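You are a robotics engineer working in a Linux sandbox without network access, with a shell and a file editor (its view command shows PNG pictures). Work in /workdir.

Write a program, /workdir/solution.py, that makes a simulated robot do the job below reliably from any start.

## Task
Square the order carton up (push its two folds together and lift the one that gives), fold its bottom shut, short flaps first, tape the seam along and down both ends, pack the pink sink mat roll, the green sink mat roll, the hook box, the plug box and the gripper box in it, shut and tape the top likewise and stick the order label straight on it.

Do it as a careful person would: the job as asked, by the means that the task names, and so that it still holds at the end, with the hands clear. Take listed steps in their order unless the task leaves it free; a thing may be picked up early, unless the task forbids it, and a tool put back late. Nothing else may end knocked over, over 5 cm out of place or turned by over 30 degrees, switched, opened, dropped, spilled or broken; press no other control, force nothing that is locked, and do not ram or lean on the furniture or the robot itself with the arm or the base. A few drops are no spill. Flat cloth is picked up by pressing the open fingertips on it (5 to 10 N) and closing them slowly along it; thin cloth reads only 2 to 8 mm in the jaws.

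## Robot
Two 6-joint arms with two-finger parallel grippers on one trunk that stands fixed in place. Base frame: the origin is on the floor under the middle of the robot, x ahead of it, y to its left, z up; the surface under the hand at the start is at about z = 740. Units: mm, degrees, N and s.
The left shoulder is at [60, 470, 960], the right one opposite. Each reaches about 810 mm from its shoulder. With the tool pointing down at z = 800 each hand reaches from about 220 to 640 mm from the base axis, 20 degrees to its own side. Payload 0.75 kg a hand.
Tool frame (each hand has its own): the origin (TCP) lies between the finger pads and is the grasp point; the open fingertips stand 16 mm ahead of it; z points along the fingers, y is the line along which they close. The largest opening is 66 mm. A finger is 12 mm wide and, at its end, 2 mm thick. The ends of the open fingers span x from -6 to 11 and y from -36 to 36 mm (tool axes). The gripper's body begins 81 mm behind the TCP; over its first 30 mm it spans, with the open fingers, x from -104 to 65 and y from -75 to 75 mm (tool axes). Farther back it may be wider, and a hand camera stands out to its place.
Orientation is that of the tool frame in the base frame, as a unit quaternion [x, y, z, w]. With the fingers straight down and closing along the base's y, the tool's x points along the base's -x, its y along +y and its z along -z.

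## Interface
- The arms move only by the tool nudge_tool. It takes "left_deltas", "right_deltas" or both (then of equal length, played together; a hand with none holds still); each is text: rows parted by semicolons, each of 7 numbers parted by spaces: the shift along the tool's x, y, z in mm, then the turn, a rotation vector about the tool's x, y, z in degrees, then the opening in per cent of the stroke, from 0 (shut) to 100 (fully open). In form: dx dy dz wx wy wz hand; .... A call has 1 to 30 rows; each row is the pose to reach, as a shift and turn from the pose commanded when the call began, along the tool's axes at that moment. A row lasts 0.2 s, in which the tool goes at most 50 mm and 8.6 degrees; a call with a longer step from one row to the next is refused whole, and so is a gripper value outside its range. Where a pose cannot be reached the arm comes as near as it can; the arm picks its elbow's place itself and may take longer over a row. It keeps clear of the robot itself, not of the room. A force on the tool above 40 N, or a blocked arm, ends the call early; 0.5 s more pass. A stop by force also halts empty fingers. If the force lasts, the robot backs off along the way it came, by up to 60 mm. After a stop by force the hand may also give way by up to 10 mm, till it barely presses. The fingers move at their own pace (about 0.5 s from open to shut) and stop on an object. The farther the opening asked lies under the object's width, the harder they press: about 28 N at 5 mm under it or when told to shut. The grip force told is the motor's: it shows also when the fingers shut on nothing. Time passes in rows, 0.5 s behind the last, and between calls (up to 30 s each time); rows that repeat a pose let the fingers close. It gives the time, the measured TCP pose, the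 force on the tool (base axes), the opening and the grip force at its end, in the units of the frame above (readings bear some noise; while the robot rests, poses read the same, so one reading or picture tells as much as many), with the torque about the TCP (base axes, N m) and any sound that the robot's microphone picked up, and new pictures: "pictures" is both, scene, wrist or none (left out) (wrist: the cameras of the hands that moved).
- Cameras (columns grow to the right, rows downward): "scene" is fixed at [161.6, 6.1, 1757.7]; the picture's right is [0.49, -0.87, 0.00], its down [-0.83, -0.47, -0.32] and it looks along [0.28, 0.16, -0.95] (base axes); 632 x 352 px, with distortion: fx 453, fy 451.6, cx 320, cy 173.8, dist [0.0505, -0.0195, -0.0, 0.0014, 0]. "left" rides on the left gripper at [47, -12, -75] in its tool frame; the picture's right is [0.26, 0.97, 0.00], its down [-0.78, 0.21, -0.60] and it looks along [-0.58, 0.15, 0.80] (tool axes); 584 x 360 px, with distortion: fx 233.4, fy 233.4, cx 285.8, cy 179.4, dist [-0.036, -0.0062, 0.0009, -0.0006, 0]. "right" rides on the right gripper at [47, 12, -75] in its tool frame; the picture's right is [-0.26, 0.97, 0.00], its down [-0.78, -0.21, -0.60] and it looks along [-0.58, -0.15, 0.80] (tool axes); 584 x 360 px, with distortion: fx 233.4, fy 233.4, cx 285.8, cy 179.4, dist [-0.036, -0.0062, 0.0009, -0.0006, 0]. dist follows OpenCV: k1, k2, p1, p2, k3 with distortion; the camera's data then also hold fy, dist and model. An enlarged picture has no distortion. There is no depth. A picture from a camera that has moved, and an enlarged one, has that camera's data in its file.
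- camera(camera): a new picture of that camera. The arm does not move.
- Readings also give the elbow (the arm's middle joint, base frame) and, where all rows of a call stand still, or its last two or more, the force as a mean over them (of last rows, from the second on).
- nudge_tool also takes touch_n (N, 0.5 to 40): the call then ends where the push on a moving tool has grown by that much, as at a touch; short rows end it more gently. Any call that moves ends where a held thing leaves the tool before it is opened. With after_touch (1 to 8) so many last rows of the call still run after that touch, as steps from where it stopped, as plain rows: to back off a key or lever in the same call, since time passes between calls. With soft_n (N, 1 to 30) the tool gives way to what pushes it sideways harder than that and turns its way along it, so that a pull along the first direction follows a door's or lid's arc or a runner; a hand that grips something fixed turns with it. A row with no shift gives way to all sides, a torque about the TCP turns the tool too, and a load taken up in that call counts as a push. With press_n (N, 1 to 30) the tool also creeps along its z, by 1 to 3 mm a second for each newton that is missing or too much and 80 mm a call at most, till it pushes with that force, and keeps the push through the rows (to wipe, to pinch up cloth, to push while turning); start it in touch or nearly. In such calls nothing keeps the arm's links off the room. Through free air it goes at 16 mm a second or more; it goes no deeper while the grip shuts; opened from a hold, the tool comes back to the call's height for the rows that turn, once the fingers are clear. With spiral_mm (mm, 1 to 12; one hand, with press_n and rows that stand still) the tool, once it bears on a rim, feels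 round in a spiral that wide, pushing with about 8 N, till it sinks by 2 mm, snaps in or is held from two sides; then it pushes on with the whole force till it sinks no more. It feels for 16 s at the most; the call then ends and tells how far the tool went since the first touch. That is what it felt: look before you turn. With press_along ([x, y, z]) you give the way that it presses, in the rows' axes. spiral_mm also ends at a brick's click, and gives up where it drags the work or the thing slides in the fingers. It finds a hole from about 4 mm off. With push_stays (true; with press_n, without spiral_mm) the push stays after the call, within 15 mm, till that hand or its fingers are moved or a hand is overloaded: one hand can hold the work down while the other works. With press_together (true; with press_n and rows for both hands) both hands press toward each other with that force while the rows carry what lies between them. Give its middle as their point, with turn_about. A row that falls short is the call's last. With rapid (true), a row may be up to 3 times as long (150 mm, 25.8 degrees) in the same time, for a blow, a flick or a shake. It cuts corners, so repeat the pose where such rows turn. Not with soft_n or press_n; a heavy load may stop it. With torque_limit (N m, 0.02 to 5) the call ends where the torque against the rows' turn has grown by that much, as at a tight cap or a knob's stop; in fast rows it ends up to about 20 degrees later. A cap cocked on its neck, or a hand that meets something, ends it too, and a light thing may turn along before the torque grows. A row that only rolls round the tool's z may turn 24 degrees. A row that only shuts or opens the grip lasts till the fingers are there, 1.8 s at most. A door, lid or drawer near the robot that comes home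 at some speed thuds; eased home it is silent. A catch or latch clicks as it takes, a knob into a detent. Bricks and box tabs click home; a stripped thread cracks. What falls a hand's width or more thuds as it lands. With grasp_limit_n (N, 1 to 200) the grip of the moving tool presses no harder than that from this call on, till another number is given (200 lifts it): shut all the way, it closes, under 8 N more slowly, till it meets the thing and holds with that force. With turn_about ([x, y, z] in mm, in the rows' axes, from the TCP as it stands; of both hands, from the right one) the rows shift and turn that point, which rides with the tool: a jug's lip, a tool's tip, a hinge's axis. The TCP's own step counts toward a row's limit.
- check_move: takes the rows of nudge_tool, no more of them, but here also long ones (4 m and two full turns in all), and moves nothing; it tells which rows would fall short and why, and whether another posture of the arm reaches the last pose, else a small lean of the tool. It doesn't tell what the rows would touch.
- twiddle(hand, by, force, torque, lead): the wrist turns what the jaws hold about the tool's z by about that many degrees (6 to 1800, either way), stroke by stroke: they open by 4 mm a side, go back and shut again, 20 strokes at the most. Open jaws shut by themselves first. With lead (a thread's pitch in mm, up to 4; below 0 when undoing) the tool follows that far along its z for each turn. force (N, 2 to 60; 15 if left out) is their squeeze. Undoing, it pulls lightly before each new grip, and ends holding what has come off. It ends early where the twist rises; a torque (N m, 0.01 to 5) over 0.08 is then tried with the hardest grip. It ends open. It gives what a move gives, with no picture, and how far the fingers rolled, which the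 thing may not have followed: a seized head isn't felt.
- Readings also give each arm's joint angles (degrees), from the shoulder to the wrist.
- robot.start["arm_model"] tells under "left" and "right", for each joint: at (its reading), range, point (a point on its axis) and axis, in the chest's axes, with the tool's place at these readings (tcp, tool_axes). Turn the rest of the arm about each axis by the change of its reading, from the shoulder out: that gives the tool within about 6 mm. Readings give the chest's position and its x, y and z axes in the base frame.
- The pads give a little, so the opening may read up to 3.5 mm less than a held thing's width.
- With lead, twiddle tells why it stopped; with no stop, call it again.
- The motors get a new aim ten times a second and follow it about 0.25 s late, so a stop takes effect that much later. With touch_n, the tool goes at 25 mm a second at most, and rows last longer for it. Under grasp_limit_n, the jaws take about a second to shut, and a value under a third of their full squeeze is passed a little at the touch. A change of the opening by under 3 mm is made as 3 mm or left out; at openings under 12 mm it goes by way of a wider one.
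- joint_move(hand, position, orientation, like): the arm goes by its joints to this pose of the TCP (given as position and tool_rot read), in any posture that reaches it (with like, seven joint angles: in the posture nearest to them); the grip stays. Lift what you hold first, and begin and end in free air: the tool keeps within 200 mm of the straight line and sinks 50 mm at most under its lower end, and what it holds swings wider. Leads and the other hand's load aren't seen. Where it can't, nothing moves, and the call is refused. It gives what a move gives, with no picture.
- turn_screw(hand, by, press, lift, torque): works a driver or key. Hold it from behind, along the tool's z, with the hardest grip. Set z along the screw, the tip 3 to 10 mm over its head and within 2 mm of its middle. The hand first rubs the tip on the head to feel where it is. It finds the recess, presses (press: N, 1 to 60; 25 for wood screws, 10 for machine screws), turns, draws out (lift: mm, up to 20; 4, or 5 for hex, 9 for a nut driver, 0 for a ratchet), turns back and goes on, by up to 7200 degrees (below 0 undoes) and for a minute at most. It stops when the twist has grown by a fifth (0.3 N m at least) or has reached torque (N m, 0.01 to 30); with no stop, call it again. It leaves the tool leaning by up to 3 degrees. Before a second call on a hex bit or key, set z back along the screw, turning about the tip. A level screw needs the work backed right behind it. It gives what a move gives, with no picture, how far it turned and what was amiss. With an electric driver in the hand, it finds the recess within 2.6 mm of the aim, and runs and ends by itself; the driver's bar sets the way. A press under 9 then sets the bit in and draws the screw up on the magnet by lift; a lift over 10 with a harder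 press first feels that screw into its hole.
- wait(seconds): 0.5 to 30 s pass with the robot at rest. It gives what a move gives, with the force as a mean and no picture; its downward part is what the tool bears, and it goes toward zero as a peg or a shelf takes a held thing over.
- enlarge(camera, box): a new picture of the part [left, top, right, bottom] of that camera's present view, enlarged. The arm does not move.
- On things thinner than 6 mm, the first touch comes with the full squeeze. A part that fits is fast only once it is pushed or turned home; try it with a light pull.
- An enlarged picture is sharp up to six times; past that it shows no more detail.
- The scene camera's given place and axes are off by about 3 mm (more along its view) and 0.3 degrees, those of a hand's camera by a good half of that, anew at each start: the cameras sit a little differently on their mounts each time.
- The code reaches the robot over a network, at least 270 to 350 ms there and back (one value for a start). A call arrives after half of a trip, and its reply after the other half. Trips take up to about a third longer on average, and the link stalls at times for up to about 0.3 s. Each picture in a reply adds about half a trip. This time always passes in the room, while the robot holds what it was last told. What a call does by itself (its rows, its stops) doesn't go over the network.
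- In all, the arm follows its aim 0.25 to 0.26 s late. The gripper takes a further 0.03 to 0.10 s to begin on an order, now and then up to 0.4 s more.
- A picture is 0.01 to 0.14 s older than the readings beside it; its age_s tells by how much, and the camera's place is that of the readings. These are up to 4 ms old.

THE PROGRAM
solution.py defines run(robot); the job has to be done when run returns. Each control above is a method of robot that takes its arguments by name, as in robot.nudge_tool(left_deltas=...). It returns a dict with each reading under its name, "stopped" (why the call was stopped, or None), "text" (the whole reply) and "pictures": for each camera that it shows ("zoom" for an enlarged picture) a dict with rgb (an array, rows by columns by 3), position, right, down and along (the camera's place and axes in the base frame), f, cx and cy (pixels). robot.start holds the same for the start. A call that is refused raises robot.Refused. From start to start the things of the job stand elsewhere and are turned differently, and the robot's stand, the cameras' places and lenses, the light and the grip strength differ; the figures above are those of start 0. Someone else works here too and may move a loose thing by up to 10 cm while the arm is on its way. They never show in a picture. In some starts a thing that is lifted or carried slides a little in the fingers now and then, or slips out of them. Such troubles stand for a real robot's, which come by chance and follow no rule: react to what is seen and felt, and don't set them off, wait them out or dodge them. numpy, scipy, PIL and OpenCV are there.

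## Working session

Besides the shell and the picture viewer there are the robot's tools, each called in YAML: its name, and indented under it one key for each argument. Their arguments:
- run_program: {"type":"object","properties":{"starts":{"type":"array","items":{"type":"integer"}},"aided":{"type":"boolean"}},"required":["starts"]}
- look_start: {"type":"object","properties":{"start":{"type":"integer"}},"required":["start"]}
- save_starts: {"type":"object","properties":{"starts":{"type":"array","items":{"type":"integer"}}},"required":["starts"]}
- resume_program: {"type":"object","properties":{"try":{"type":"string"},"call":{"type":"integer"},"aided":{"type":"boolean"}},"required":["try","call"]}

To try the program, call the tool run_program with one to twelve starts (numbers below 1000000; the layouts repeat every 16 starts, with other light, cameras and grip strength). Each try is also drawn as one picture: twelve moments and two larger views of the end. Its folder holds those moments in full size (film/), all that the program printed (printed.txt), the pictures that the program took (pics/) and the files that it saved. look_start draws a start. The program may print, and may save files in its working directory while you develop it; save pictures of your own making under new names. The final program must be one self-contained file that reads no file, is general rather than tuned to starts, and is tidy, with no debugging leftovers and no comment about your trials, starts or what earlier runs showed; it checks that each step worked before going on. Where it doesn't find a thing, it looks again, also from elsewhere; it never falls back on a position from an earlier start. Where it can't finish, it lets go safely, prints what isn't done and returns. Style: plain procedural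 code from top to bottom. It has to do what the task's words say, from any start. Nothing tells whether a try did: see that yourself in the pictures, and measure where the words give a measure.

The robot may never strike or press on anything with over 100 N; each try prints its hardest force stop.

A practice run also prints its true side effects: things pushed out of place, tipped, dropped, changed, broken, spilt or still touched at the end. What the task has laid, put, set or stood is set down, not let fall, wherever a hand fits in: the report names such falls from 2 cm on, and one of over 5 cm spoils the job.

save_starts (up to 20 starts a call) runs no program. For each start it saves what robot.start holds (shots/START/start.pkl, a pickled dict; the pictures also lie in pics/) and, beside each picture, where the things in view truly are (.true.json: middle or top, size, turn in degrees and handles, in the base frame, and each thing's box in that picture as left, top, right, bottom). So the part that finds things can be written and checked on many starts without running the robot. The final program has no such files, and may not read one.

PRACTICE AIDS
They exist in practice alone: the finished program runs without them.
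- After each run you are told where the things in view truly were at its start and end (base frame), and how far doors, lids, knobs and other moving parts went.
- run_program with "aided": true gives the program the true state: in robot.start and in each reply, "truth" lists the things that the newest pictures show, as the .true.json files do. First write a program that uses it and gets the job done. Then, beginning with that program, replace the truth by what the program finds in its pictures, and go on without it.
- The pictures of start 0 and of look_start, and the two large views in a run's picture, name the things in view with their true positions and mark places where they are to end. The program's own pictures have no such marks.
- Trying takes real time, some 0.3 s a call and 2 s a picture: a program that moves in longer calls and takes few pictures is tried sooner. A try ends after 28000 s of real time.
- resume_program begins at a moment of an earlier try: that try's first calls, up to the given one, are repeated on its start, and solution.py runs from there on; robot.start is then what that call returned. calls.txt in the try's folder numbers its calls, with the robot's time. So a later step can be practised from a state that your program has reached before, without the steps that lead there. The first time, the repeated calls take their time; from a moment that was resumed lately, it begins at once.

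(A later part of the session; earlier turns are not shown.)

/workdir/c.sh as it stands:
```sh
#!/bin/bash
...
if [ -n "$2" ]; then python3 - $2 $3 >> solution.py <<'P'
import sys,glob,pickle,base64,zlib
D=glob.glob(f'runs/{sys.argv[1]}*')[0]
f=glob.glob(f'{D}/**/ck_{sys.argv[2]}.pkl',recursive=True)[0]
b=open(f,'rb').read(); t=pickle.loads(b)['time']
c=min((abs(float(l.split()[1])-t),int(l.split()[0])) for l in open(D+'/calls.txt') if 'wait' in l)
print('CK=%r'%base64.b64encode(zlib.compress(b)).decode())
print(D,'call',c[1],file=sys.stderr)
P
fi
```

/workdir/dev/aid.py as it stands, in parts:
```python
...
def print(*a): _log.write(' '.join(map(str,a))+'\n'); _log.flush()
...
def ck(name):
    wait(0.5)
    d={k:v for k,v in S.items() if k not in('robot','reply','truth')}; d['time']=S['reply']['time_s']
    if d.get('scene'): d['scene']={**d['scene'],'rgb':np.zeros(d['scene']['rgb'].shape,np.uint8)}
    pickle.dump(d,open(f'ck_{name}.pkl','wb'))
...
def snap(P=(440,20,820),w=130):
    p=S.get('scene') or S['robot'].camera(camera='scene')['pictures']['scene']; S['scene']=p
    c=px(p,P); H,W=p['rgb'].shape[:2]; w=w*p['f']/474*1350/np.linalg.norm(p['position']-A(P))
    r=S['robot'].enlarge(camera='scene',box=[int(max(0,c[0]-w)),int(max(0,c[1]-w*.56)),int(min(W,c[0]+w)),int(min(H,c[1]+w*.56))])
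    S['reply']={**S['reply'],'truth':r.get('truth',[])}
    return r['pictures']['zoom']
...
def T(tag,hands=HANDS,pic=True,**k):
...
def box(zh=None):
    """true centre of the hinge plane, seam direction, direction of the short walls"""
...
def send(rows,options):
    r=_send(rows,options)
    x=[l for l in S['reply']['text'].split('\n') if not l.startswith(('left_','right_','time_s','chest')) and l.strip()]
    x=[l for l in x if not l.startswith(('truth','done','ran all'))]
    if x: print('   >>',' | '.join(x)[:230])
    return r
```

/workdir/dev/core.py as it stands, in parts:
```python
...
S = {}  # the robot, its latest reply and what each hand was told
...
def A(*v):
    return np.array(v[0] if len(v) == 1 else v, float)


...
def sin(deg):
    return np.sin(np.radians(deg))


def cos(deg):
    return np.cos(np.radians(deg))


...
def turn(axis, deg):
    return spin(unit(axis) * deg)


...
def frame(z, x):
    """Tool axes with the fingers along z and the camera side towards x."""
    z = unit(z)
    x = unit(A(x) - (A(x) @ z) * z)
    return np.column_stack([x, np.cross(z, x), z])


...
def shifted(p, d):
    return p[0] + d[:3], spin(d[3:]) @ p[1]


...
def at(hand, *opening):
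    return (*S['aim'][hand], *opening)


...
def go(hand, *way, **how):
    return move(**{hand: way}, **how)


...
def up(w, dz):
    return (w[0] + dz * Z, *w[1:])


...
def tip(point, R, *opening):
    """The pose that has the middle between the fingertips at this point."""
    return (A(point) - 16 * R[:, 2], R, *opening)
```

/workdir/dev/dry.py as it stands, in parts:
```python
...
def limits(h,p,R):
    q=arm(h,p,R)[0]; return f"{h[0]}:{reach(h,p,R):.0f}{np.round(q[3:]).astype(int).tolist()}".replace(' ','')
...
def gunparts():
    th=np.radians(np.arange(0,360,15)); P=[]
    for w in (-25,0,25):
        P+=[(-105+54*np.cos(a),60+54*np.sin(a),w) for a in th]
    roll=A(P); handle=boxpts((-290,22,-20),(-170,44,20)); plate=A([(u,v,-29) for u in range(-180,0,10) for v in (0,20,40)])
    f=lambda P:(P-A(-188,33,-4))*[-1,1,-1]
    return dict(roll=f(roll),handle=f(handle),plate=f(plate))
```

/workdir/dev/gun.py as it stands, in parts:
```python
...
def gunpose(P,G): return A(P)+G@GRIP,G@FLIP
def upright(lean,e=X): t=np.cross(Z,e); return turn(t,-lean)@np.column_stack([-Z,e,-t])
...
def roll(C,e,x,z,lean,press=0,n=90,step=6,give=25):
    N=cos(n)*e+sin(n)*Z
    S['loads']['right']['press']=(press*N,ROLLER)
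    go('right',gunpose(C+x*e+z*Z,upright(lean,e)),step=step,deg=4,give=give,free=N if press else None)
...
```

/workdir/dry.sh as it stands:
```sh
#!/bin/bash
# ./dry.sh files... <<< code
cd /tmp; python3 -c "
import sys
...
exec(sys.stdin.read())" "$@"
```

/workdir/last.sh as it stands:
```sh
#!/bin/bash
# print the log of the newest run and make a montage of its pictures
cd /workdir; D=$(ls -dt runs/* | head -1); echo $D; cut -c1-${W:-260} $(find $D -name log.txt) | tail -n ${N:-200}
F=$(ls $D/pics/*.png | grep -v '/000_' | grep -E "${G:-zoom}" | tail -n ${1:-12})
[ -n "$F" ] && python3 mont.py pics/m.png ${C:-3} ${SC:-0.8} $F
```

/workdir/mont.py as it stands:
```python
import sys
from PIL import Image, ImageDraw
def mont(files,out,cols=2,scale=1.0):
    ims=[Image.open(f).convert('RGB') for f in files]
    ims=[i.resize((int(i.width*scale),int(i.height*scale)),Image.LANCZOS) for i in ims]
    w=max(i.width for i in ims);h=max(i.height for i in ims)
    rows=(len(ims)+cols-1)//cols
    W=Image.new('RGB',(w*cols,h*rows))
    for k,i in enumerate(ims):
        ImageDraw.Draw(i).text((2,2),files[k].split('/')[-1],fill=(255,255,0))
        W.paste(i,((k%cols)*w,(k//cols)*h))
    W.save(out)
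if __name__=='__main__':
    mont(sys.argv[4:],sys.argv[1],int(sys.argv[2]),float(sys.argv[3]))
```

```bash
cd /workdir && G='zoom' C=4 SC=0.8 ./last.sh 10 | sed 's/|l p[^|]*|r/r/; s/||.*//'
```

```text
runs/043_start15
   >> right joints allow a turn about the tool's z of: [100.0, -240.0] | stops so far: 3, the hardest at 42 N
   >> right joints allow a turn about the tool's z of: [100.0, -250.0] | heard: rip | stops so far: 3, the hardest at 42 N
press t=314 r p[544,-20,1074] m[0,0,0] u[-2,0,6] F[14,5,-5] w22 
    roller(read) [524, -25, 884] rot [0.0, -0.1, 1.0] Tq [-0.08, -0.79, -0.13] handle [42.9, 0.2, -6.4] centre [-50.6, 19.1, -0.1] []
   >> right joints allow a turn about the tool's z of: [90.0, -250.0] | heard: rip | stops so far: 3, the hardest at 42 N
z-25 t=316 r p[540,-16,1094] m[-3,3,-1] u[-2,-4,6] F[5,1,-8] w22 
    roller(read) [522, -22, 904] rot [0.7, -0.2, 0.6] Tq [0.09, -0.71, -0.1] handle [42.5, -0.5, -6.2] centre [-50.2, 18.7, -0.0] []
   >> right joints allow a turn about the tool's z of: [90.0, -250.0] | stops so far: 3, the hardest at 42 N
z-5 t=318 r p[539,-18,1114] m[-4,1,0] u[-2,-5,7] F[5,2,-9] w22 
    roller(read) [522, -23, 924] rot [0.1, 0.0, 0.4] Tq [0.09, -0.51, 0.0] handle [42.4, -0.2, -6.7] centre [-50.5, 19.7, 0.3] []
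   >> right joints allow a turn about the tool's z of: [90.0, -250.0] | stops so far: 3, the hardest at 42 N
136,14 t=321 r p[544,-22,1131] m[1,-3,-2] u[-2,-1,9] F[0,-1,-7] w22 
    roller(read) [531, -27, 940] rot [-0.5, -0.0, -1.1] Tq [0.07, 0.08, 0.07] handle [42.5, 0.4, -5.5] centre [-51.0, 18.7, -0.3] []
   >> right joints allow a turn about the tool's z of: [90.0, -250.0] | stops so far: 3, the hardest at 42 N
128,20 t=323 r p[535,-19,1143] m[0,0,4] u[-2,-2,6] F[13,6,-2] w22 
    roller(read) [523, -23, 952] rot [-0.2, 0.2, -1.3] Tq [-0.11, 0.1, 0.1] handle [42.5, 0.0, -6.3] centre [-51.1, 18.1, -0.5] []
   >> right joints allow a turn about the tool's z of: [90.0, -250.0] | stops so far: 3, the hardest at 42 N
116,18 t=325 r p[524,-20,1137] m[0,-1,0] u[-3,-1,5] F[12,6,-3] w22 
    roller(read) [506, -25, 947] rot [-0.1, 0.1, 0.4] Tq [-0.08, 0.13, 0.02] handle [41.7, 0.4, -6.4] centre [-51.0, 18.3, -0.5] []
   >> right joints allow a turn about the tool's z of: [90.0, -250.0] | heard: rip | stops so far: 3, the hardest at 42 N
110,12 t=327 r p[518,-23,1136] m[1,-3,5] u[-3,2,5] F[10,4,0] w22 
    roller(read) [505, -26, 946] rot [-0.5, 0.3, -0.9] Tq [-0.01, 0.02, 0.03] handle [42.2, 0.3, -6.0] centre [-51.1, 17.9, -0.2] []
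   >> right joints allow a turn about the tool's z of: [90.0, -260.0] | heard: rip | stops so far: 3, the hardest at 42 N
100,12 t=328 r p[521,-20,1134] m[-3,0,5] u[-1,2,5] F[-7,-4,2] w22 
    roller(read) [490, -25, 946] rot [0.3, -0.1, -0.3] Tq [-0.08, 0.11, -0.04] handle [42.1, -0.2, -6.3] centre [-51.0, 17.5, -0.8] []
   >> right joints allow a turn about the tool's z of: [90.0, -250.0] | stops so far: 3, the hardest at 42 N
88,12 t=330 r p[515,-22,1133] m[3,-2,4] u[-4,3,5] F[9,3,4] w22 
    roller(read) [482, -27, 945] rot [-0.3, 0.1, -0.0] Tq [-0.13, 0.18, 0.09] handle [42.6, 0.0, -6.0] centre [-50.4, 18.2, -0.7] []
   >> right joints allow a turn about the tool's z of: [90.0, -250.0] | heard: rip | stops so far: 3, the hardest at 42 N
76,12 t=332 r p[500,-20,1133] m[0,1,4] u[-3,2,5] F[8,3,4] w22 
    roller(read) [467, -25, 945] rot [-0.2, 0.0, -0.0] Tq [-0.11, 0.16, 0.13] handle [42.7, 0.3, -6.1] centre [-50.3, 17.5, -0.7] []
```

View /workdir/pics/m.png

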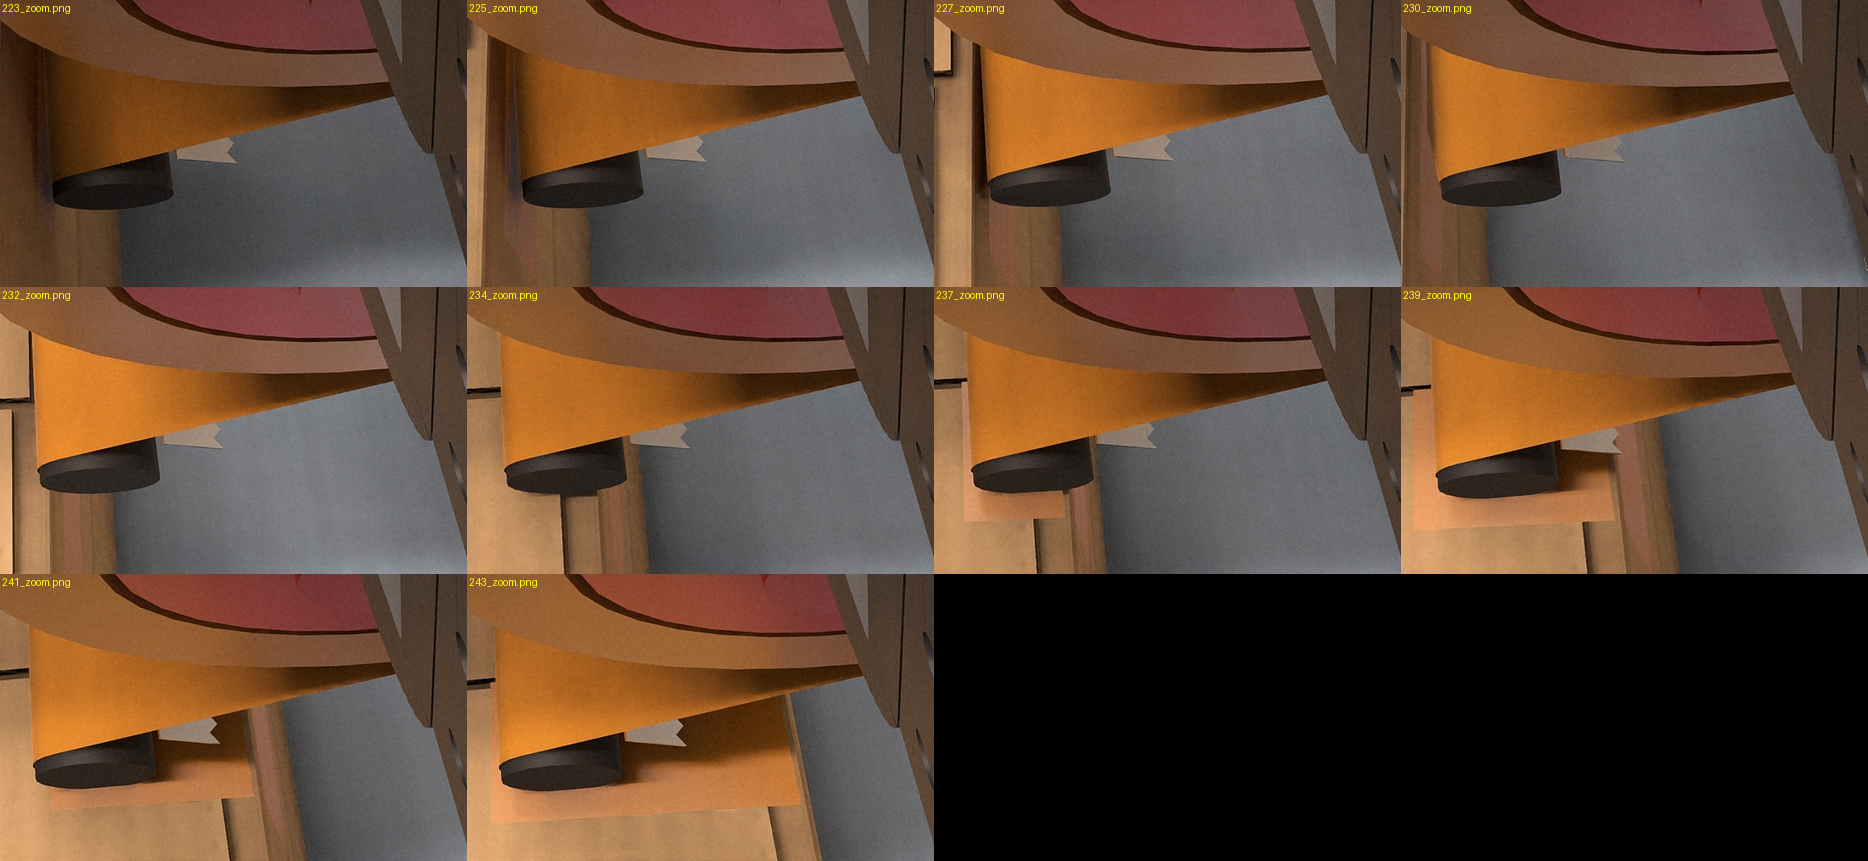

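```bash
cd /workdir
python3 - <<'E'
s=open('/workdir/dev/aid.py').read()
s=s.replace("('truth','done','ran all')","('truth','done','ran all','right joints','left joints','stops so')")
open('/workdir/dev/aid.py','w').write(s)
E
cat > dev/e27.py <<'E'
def run(robot):
    resume(robot); print([k for k in robot.start])
    C,e,t=box(); C=C+6*Z-6*t
    go('left',up(at('left'),5),step=5,give=0)
    go('left',shifted(at('left'),A(-10,10,30,0,0,0)),step=10); T('lift')
    RL=turn(e,-45)@frame(-Z,-e)
    go('left',tip(C+10*e+72*t+40*Z,RL,0),fix=1)
    go('left',tip(C+10*e+68*t+3*Z,RL,0),step=10,give=0)
    S['loads']['left']['press']=(10*Z,A(0,0,16))
    go('left',tip(C+10*e+68*t,RL,0),step=10,give=0); T('hold',pic=False)
    for x,l in ((40,0),(0,5),(-40,15),(-80,30),(-105,42),(-120,50)):
        roll(C,e,x,12,l,5,step=10); RZ(f'x{x}')
    ck('l')
    for x,z,p,n in ((-134,12,0,0),(-140,0,0,0),(-137,-10,2,180),(-136,-25,3,180),(-136,-40,3,180),(-136,-55,3,180)):
        roll(C,e,x,z,55,p,n); RZ(f'{x},{z}')
    ck('m')
    snap(C-120*e,70)
E
./dry.sh e27 <<'E' | grep -E '=|!!'
C=A(391,-26,923)
class R_: start={}
dry(tip(C+A(19,0,6),frame(sin(30)*X-cos(30)*Z,-X),100),(*gunpose(C+A(76,0,18),upright(0)),0),C=C,lim=20,ang=[90,90,90,90])
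HELD['right']=gunparts()
def resume(r): pass
def RZ(t): pass
run(R_)
print([limits('right',*gunpose(A(x,-26,z),upright(l))) for x,z,l in ((271,941,50),(255,874,55),(255,874,30),(270,790,55),(270,850,55))])
E
./c.sh e27 043 k
```

```text
run:4 l:575[28,75,68] l.d405-r.plate=13
run:5 l:574[28,77,68] l.d405-r.plate=15
run:7 l:555[47,70,66] l.d405-r.plate=5
roll:25 r:397[122,52,42] r.plate-leftF=20
roll:25 r:339[136,45,15] r.plate-leftF=19
roll:25 r:302[149,41,25] r.plate-leftF=19
roll:25 r:268[161,46,41] r.plate-leftF=18 r.plate-nearF=20
roll:25 r:265[162,50,43] r.plate-nearW=9 r.plate-nearF=11 r.plate-leftF=12
roll:25 r:260[163,53,44] r.plate-leftF=0 r.plate-nearF=3 r.plate-nearW=5
roll:25 r:256[163,56,46] r.plate-nearW=-1 r.plate-nearF=-1 r.plate-leftF=3runs/043_start15 call 195
```

resume_program:
  try: "043_start15"
  call: 195
  aided: true

```text
start 15: the program ran to its end; ended at 375 s after 35 calls; force stops 0; side effects: order carton front bottom is still touched; order gun is still touched; picture: runs/044_start15/film.png
truly, at the start (base frame, mm): sink mat roll middle [410.0, 310.0, 760.0], turned 0.0 degrees; order carton inside top [395.0, 120.0, 828.0], turned -90.0 degrees; sink mat roll middle [410.0, 385.0, 760.0], turned 0.0 degrees; hook box middle [345.0, -230.0, 757.0], turned 0.0 degrees; plug box middle [440.0, -230.0, 757.0], turned 0.0 degrees; gripper box middle [530.0, -230.0, 755.0], turned 0.0 degrees; order label middle [620.0, 330.0, 815.0], turned -90.0 degrees; order carton left bottom flap middle [350.0, 155.0, 749.0], turned to 0.0 degrees (shut 90.0, open 0.0); order carton back bottom flap middle [346.0, -50.0, 752.0], turned to 0.0 degrees (shut 90.0, open 0.0); order carton left wall middle [440.0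, 155.0, 749.0], turned to 2.0 degrees (shut 90.0, open 0.0); order carton front bottom flap middle [346.0, 120.0, 742.0], turned to 0.0 degrees (shut 90.0, open 0.0); order carton back wall middle [440.0, -50.0, 752.0], turned to 178.0 degrees (shut 90.0, open 0.0); order carton left top flap middle [530.0, 155.0, 749.0], turned to 0.0 degrees (shut 90.0, open 0.0); order carton back top flap middle [534.0, -50.0, 752.0], turned to 0.0 degrees (shut 90.0, open 0.0); order carton front top flap middle [534.0, 120.0, 742.0], turned to 0.0 degrees (shut 90.0, open 0.0); label feeder middle [646.0, 330.0, 777.0], turned -90.0 degrees
truly, at the end (base frame, mm): order carton middle [390.0, 56.0, 876.0], turned -178.0 degrees; sink mat roll middle [413.0, 302.0, 760.0], turned 0.0 degrees; order carton inside top [393.0, -30.0, 921.0], turned -178.0 degrees; sink mat roll middle [410.0, 385.0, 760.0], turned 0.0 degrees; hook box middle [345.0, -230.0, 757.0], turned 0.0 degrees; plug box middle [440.0, -230.0, 757.0], turned 0.0 degrees; gripper box middle [530.0, -230.0, 755.0], turned 0.0 degrees; order label middle [620.0, 330.0, 815.0], turned -90.0 degrees; order carton front bottom flap middle [392.0, 13.0, 927.0], turned to 89.9 degrees (shut 90.0, open 0.0); red tape gun middle [172.0, -41.0, 992.0], turned 4.0 degrees; order carton left bottom flap middle [470.0, -27.0, 923.0], turned to 89.9 degrees (shut 90.0, open 0.0); order carton right bottom flap middle [312.0, -34.0, 923.0], turned to 89.9 degrees (shut 90.0, open 0.0); order carton back bottom flap middle [391.0, -74.0, 927.0], turned to 90.2 degrees (shut 90.0, open 0.0); order carton left wall middle [513.0, -26.0, 876.0], turned to 88.5 degrees (shut 90.0, open 0.0); order carton front top flap middle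 [390.0, 54.0, 783.0], turned to 2.5 degrees (shut 90.0, open 0.0); order carton right wall middle [269.0, -35.0, 876.0], turned to 88.5 degrees (shut 90.0, open 0.0)
truly, parts that move: order carton left bottom flap turns from 90 (shut) to 0 (open) degrees: 0 at the start, 0 to 90 on the way, 89.9 at the end; order carton back bottom flap turns from 90 (shut) to 0 (open) degrees: 0 at the start, 0 to 90.3 on the way, 90.2 at the end; order carton left wall turns from 90 (shut) to 0 (open) degrees: 2 at the start, 2 to 88.5 on the way, 88.5 at the end; order carton front bottom flap turns from 90 (shut) to 0 (open) degrees: 0 at the start, 0 to 89.9 on the way, 89.9 at the end; order carton back wall turns from 90 (shut) to 0 (open) degrees: 178 at the start, 91.5 to 178 on the way, 91.5 at the end; order carton left top flap turns from 90 (shut) to 0 (open) degrees: 0 at the start, 0 to 0 on the way, 0 at the end; order carton back top flap turns from 90 (shut) to 0 (open) degrees: 0 at the start, 0 to 0 on the way, 0 at the end; order carton front top flap turns from 90 (shut) to 0 (open) degrees: 0 at the start, 0 to 2.5 on the way, 2.5 at the end
```

```bash
cd /workdir && sed -i 's/plate=A(\[(u,v,-29) for u in range(-180,0,10) for v in (0,20,40)\])/plate=A([(u,v,-29) for u in range(-180,0,10) for v in (np.interp(u,[-180,-60,0],[15,-3,-6]),np.interp(u,[-180,-105,-12,0],[45,70,24,5]))])/' dev/dry.py; G='zoom' C=4 SC=0.8 ./last.sh 16 | sed 's/ handle.*//; s/ in\[.*//'
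```

```text
runs/044_start15
['stopped', 'text', 'time_s', 'left_position', 'left_tool_rot', 'left_force', 'left_mean force', 'left_wrist_torque', 'left_gripper_width', 'left_finger_force', 'left_joint angles', 'left_elbow', 'right_position', 'right_tool_rot', 'right_force', 'right_mean f
lift t=337 |l p[395,-8,974] m[0,-1,-3] u[0,0,0] F[4,-9,0] w66 |r p[499,-20,1133] m[-1,1,4] u[-3,2,5] F[7,3,4] w22 || BB=90 FB=90 LB=90 RB=90 sh=88 l[513,-24,876] r[269,-33,876]
hold t=344 |l p[400,46,946] m[-1,-2,6] u[0,0,0] F[0,1,16] w0 |r p[498,-20,1133] m[-2,1,4] u[-3,2,5] F[5,2,2] w22 || BB=90 FB=90 LB=90 RB=90 sh=88 l[513,-26,876] r[269,-35,876]
   >> heard: rip
x40 t=345 |l p[400,46,946] m[-1,-2,6] u[0,0,0] F[1,0,17] w0 |r p[463,-24,1133] m[-1,1,4] u[-2,1,5] F[8,3,3] w22 || BB=90 FB=90 LB=90 RB=90 sh=88 l[513,-26,876] r[269,-35,876]
    roller(read) [428, -30, 945] rot [0.3, -0.2, 0.5] Tq [-0.1, 0.14, 0.11]
   >> heard: rip
x0 t=348 |l p[400,46,946] m[-1,-2,6] u[0,0,0] F[1,-1,18] w0 |r p[407,-27,1135] m[0,0,4] u[-2,1,5] F[6,4,0] w22 || BB=90 FB=90 LB=90 RB=90 sh=88 l[513,-26,876] r[269,-35,876]
    roller(read) [390, -30, 945] rot [0.1, 0.3, 0.4] Tq [-0.07, 0.09, 0.07]
   >> heard: rip
x-40 t=351 |l p[400,46,946] m[-1,-2,6] u[0,0,0] F[1,0,17] w0 |r p[333,-30,1136] m[-1,-1,4] u[-1,2,5] F[4,4,1] w22 || BB=90 FB=90 LB=90 RB=90 sh=88 l[513,-26,876] r[269,-35,876]
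    roller(read) [349, -33, 945] rot [-0.1, 0.0, 0.2] Tq [-0.03, 0.01, 0.1]
   >> heard: rip
x-80 t=354 |l p[400,46,946] m[-1,-2,6] u[0,0,0] F[0,0,18] w0 |r p[246,-32,1125] m[0,0,5] u[-1,2,5] F[4,4,1] w22 || BB=90 FB=90 LB=90 RB=90 sh=88 l[513,-26,876] r[269,-35,876]
    roller(read) [309, -34, 945] rot [-0.1, 0.0, 0.6] Tq [0.07, -0.19, 0.1]
   >> heard: rip
x-105 t=357 |l p[400,46,946] m[-1,-2,6] u[0,0,0] F[0,0,18] w0 |r p[185,-35,1107] m[0,-1,4] u[-1,2,5] F[3,4,0] w22 || BB=90 FB=90 LB=90 RB=90 sh=88 l[513,-26,876] r[269,-35,876]
    roller(read) [285, -36, 944] rot [0.2, 0.1, 0.5] Tq [0.1, -0.27, 0.11]
x-120 t=359 |l p[400,46,946] m[-1,-2,6] u[0,0,0] F[1,-1,16] w0 |r p[148,-36,1090] m[0,0,3] u[-1,2,5] F[3,4,1] w22 || BB=90 FB=90 LB=90 RB=90 sh=88 l[513,-26,876] r[269,-35,876]
    roller(read) [270, -37, 943] rot [0.3, -0.4, 0.4] Tq [0.06, -0.3, 0.12]
-134,12 t=363 |l p[400,46,946] m[-1,-2,6] u[0,0,0] F[1,0,18] w0 |r p[120,-35,1085] m[-2,2,9] u[1,1,-3] F[2,1,-2] w22 || BB=90 FB=90 LB=90 RB=90 sh=88 l[513,-26,876] r[269,-35,876]
    roller(read) [260, -30, 955] rot [-0.8, 1.3, -2.0] Tq [-0.03, 0.32, 0.05]
-140,0 t=365 |l p[400,46,946] m[-1,-2,6] u[0,0,0] F[1,0,18] w0 |r p[117,-38,1064] m[1,-1,0] u[0,2,-4] F[1,0,-1] w22 || BB=90 FB=90 LB=90 RB=90 sh=88 l[513,-26,876] r[269,-35,876]
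    roller(read) [252, -38, 929] rot [0.2, -0.2, 0.1] Tq [-0.16, 0.29, 0.02]
-137,-10 t=367 |l p[400,46,946] m[0,-2,6] u[0,0,0] F[1,-1,18] w0 |r p[118,-36,1054] m[-1,1,0] u[0,1,-4] F[-4,0,0] w22 || BB=90 FB=90 LB=90 RB=90 sh=88 l[513,-26,876] r[269,-35,876]
    roller(read) [255, -34, 921] rot [-0.3, 0.2, -0.7] Tq [-0.16, 0.71, -0.06]
-136,-25 t=369 |l p[400,46,946] m[0,-2,6] u[0,0,0] F[1,0,17] w0 |r p[120,-37,1039] m[0,0,0] u[0,1,-3] F[-4,1,-1] w22 || BB=90 FB=90 LB=90 RB=90 sh=88 l[513,-26,876] r[269,-35,876]
    roller(read) [257, -37, 905] rot [-0.2, -0.1, -0.7] Tq [-0.14, 0.8, -0.01]
-136,-40 t=370 |l p[400,46,946] m[0,-2,6] u[0,0,0] F[0,1,17] w0 |r p[122,-37,1024] m[2,0,0] u[0,1,-3] F[-3,1,0] w22 || BB=90 FB=90 LB=90 RB=90 sh=88 l[513,-26,876] r[269,-35,876]
    roller(read) [257, -37, 889] rot [-0.0, -0.3, 0.1] Tq [-0.14, 0.73, -0.01]
-136,-55 t=372 |l p[400,46,946] m[0,-2,6] u[0,0,0] F[1,0,17] w0 |r p[122,-37,1010] m[2,0,1] u[0,2,-4] F[-1,1,0] w22 || BB=90 FB=90 LB=90 RB=90 sh=88 l[513,-26,876] r[269,-35,876]
    roller(read) [257, -37, 875] rot [0.1, -0.2, -0.0] Tq [-0.09, 0.73, 0.03]
```

View /workdir/pics/m.png

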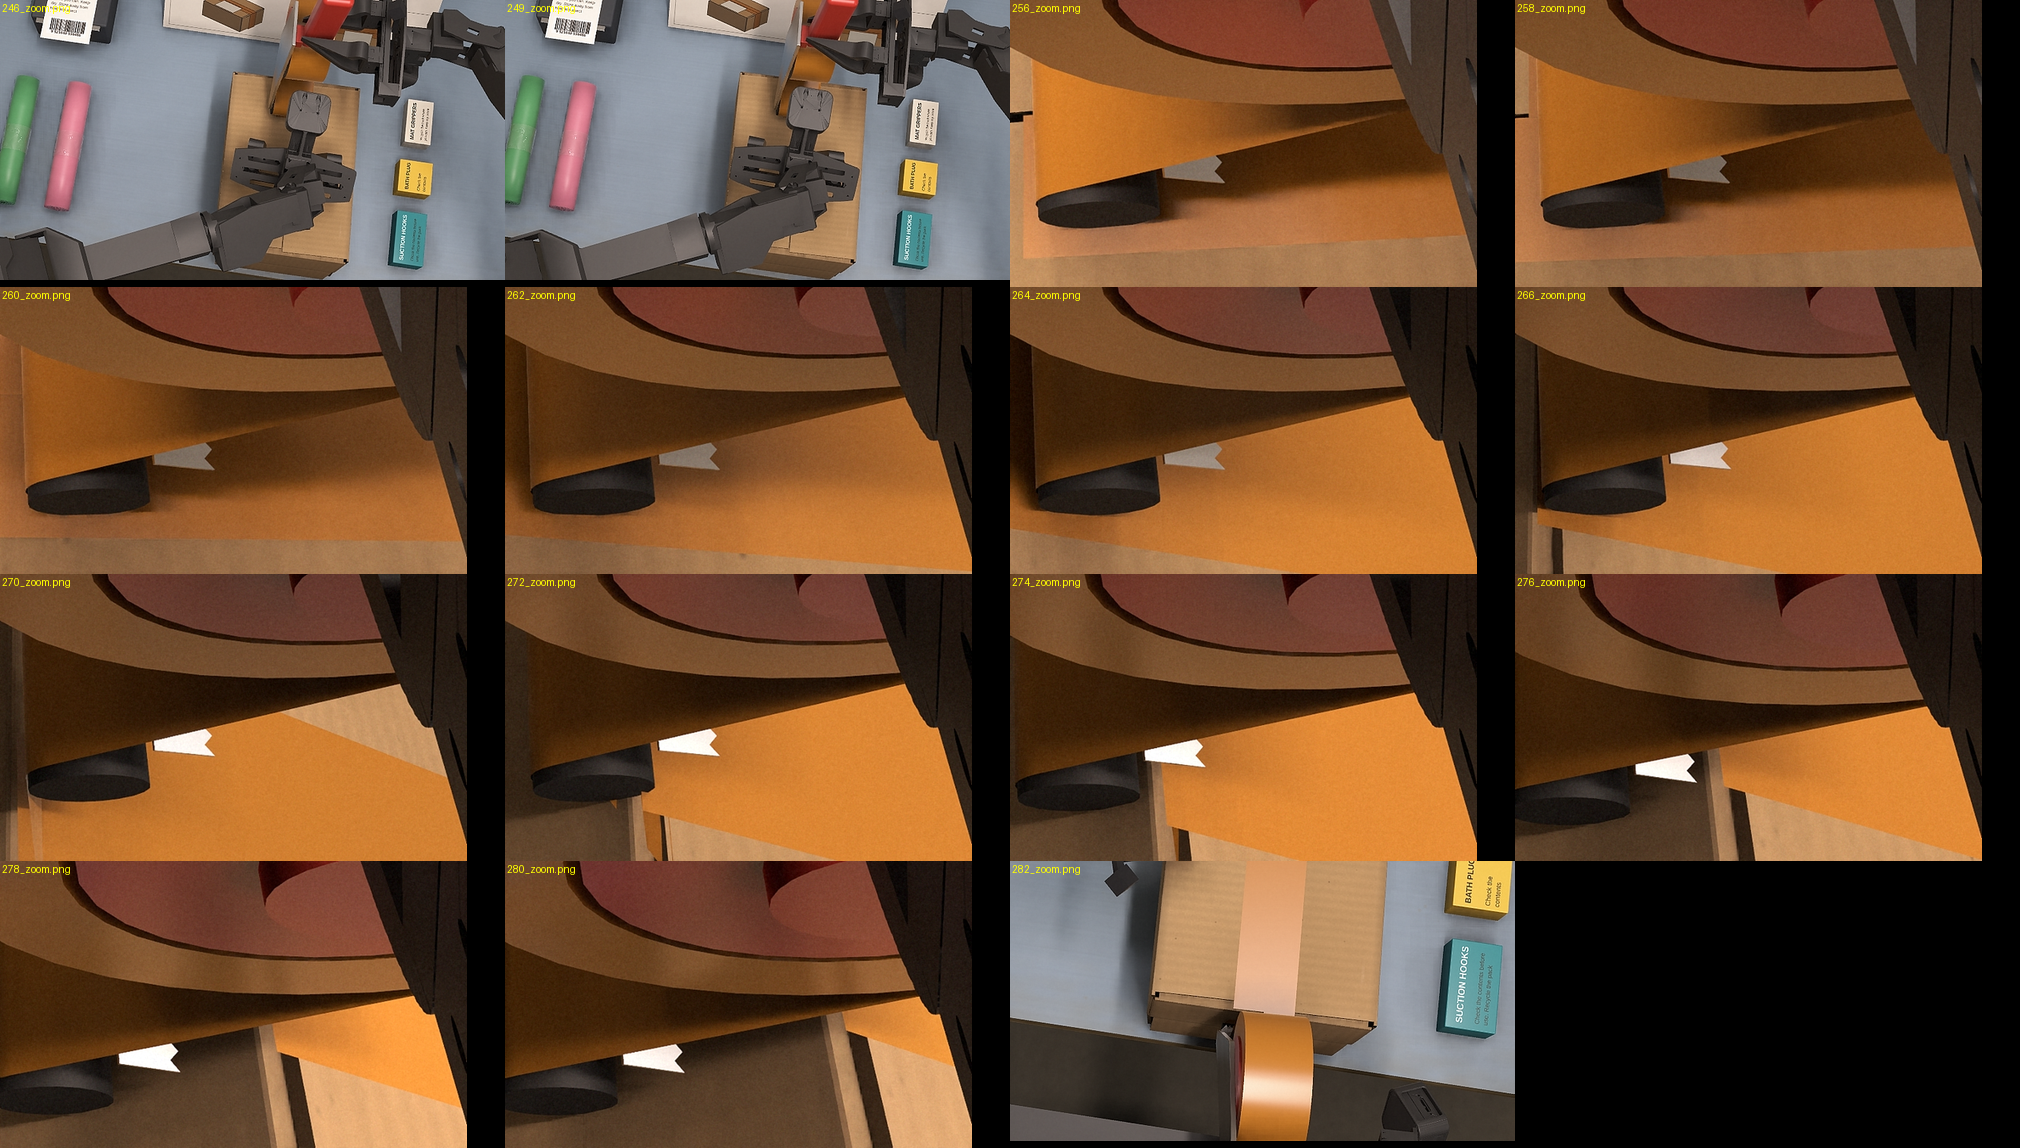

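```bash
cd /workdir; ls; cat c.sh last.sh dry.sh; ls dev; ls tries | tail -5
```

```text
b.sh
c.sh
dev
dry.sh
last.sh
mont.py
pics
runs
shots
solution.py
start0
#!/bin/bash
cd /workdir; cat dev/core.py dev/aid.py dev/shut.py dev/gun.py dev/$1.py > solution.py
if [ -n "$2" ]; then python3 - $2 $3 >> solution.py <<'P'
import sys,glob,pickle,base64,zlib
D=glob.glob(f'runs/{sys.argv[1]}*')[0]
f=glob.glob(f'{D}/**/ck_{sys.argv[2]}.pkl',recursive=True)[0]
b=open(f,'rb').read(); t=pickle.loads(b)['time']
c=min((abs(float(l.split()[1])-t),int(l.split()[0])) for l in open(D+'/calls.txt') if 'wait' in l)
print('CK=%r'%base64.b64encode(zlib.compress(b)).decode())
print(D,'call',c[1],file=sys.stderr)
P
fi
#!/bin/bash
# print the log of the newest run and make a montage of its pictures
cd /workdir; D=$(ls -dt runs/* | head -1); echo $D; cut -c1-${W:-260} $(find $D -name log.txt) | tail -n ${N:-200}
F=$(ls $D/pics/*.png | grep -v '/000_' | grep -E "${G:-zoom}" | tail -n ${1:-12})
[ -n "$F" ] && python3 mont.py pics/m.png ${C:-3} ${SC:-0.8} $F
#!/bin/bash
# ./dry.sh files... <<< code
cd /tmp; python3 -c "
import sys
for f in ['core','aid','shut','gun']+sys.argv[1:]+['dry']: exec(compile(open('/workdir/dev/'+f+'.py').read().replace(\"print('REACH'\",\"(0\"),f,'exec'))
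exec(sys.stdin.read())" "$@"
aid.py
base0.py
core.py
dry.py
e1.py
e10.py
e11.py
e12.py
e13.py
e14.py
e15.py
e16.py
e17.py
e18.py
e19.py
e2.py
e20.py
e21.py
e22.py
e23.py
e24.py
e25.py
e26.py
e27.py
e3.py
e4.py
e5.py
e6.py
e7.py
e8.py
e9.py
f1.py
fit1.py
fit2.py
fit3.py
flap.py
gun.py
kin.py
lib.py
model.py
ortho.py
shut.pyls: cannot access 'tries': No such file or directory
```

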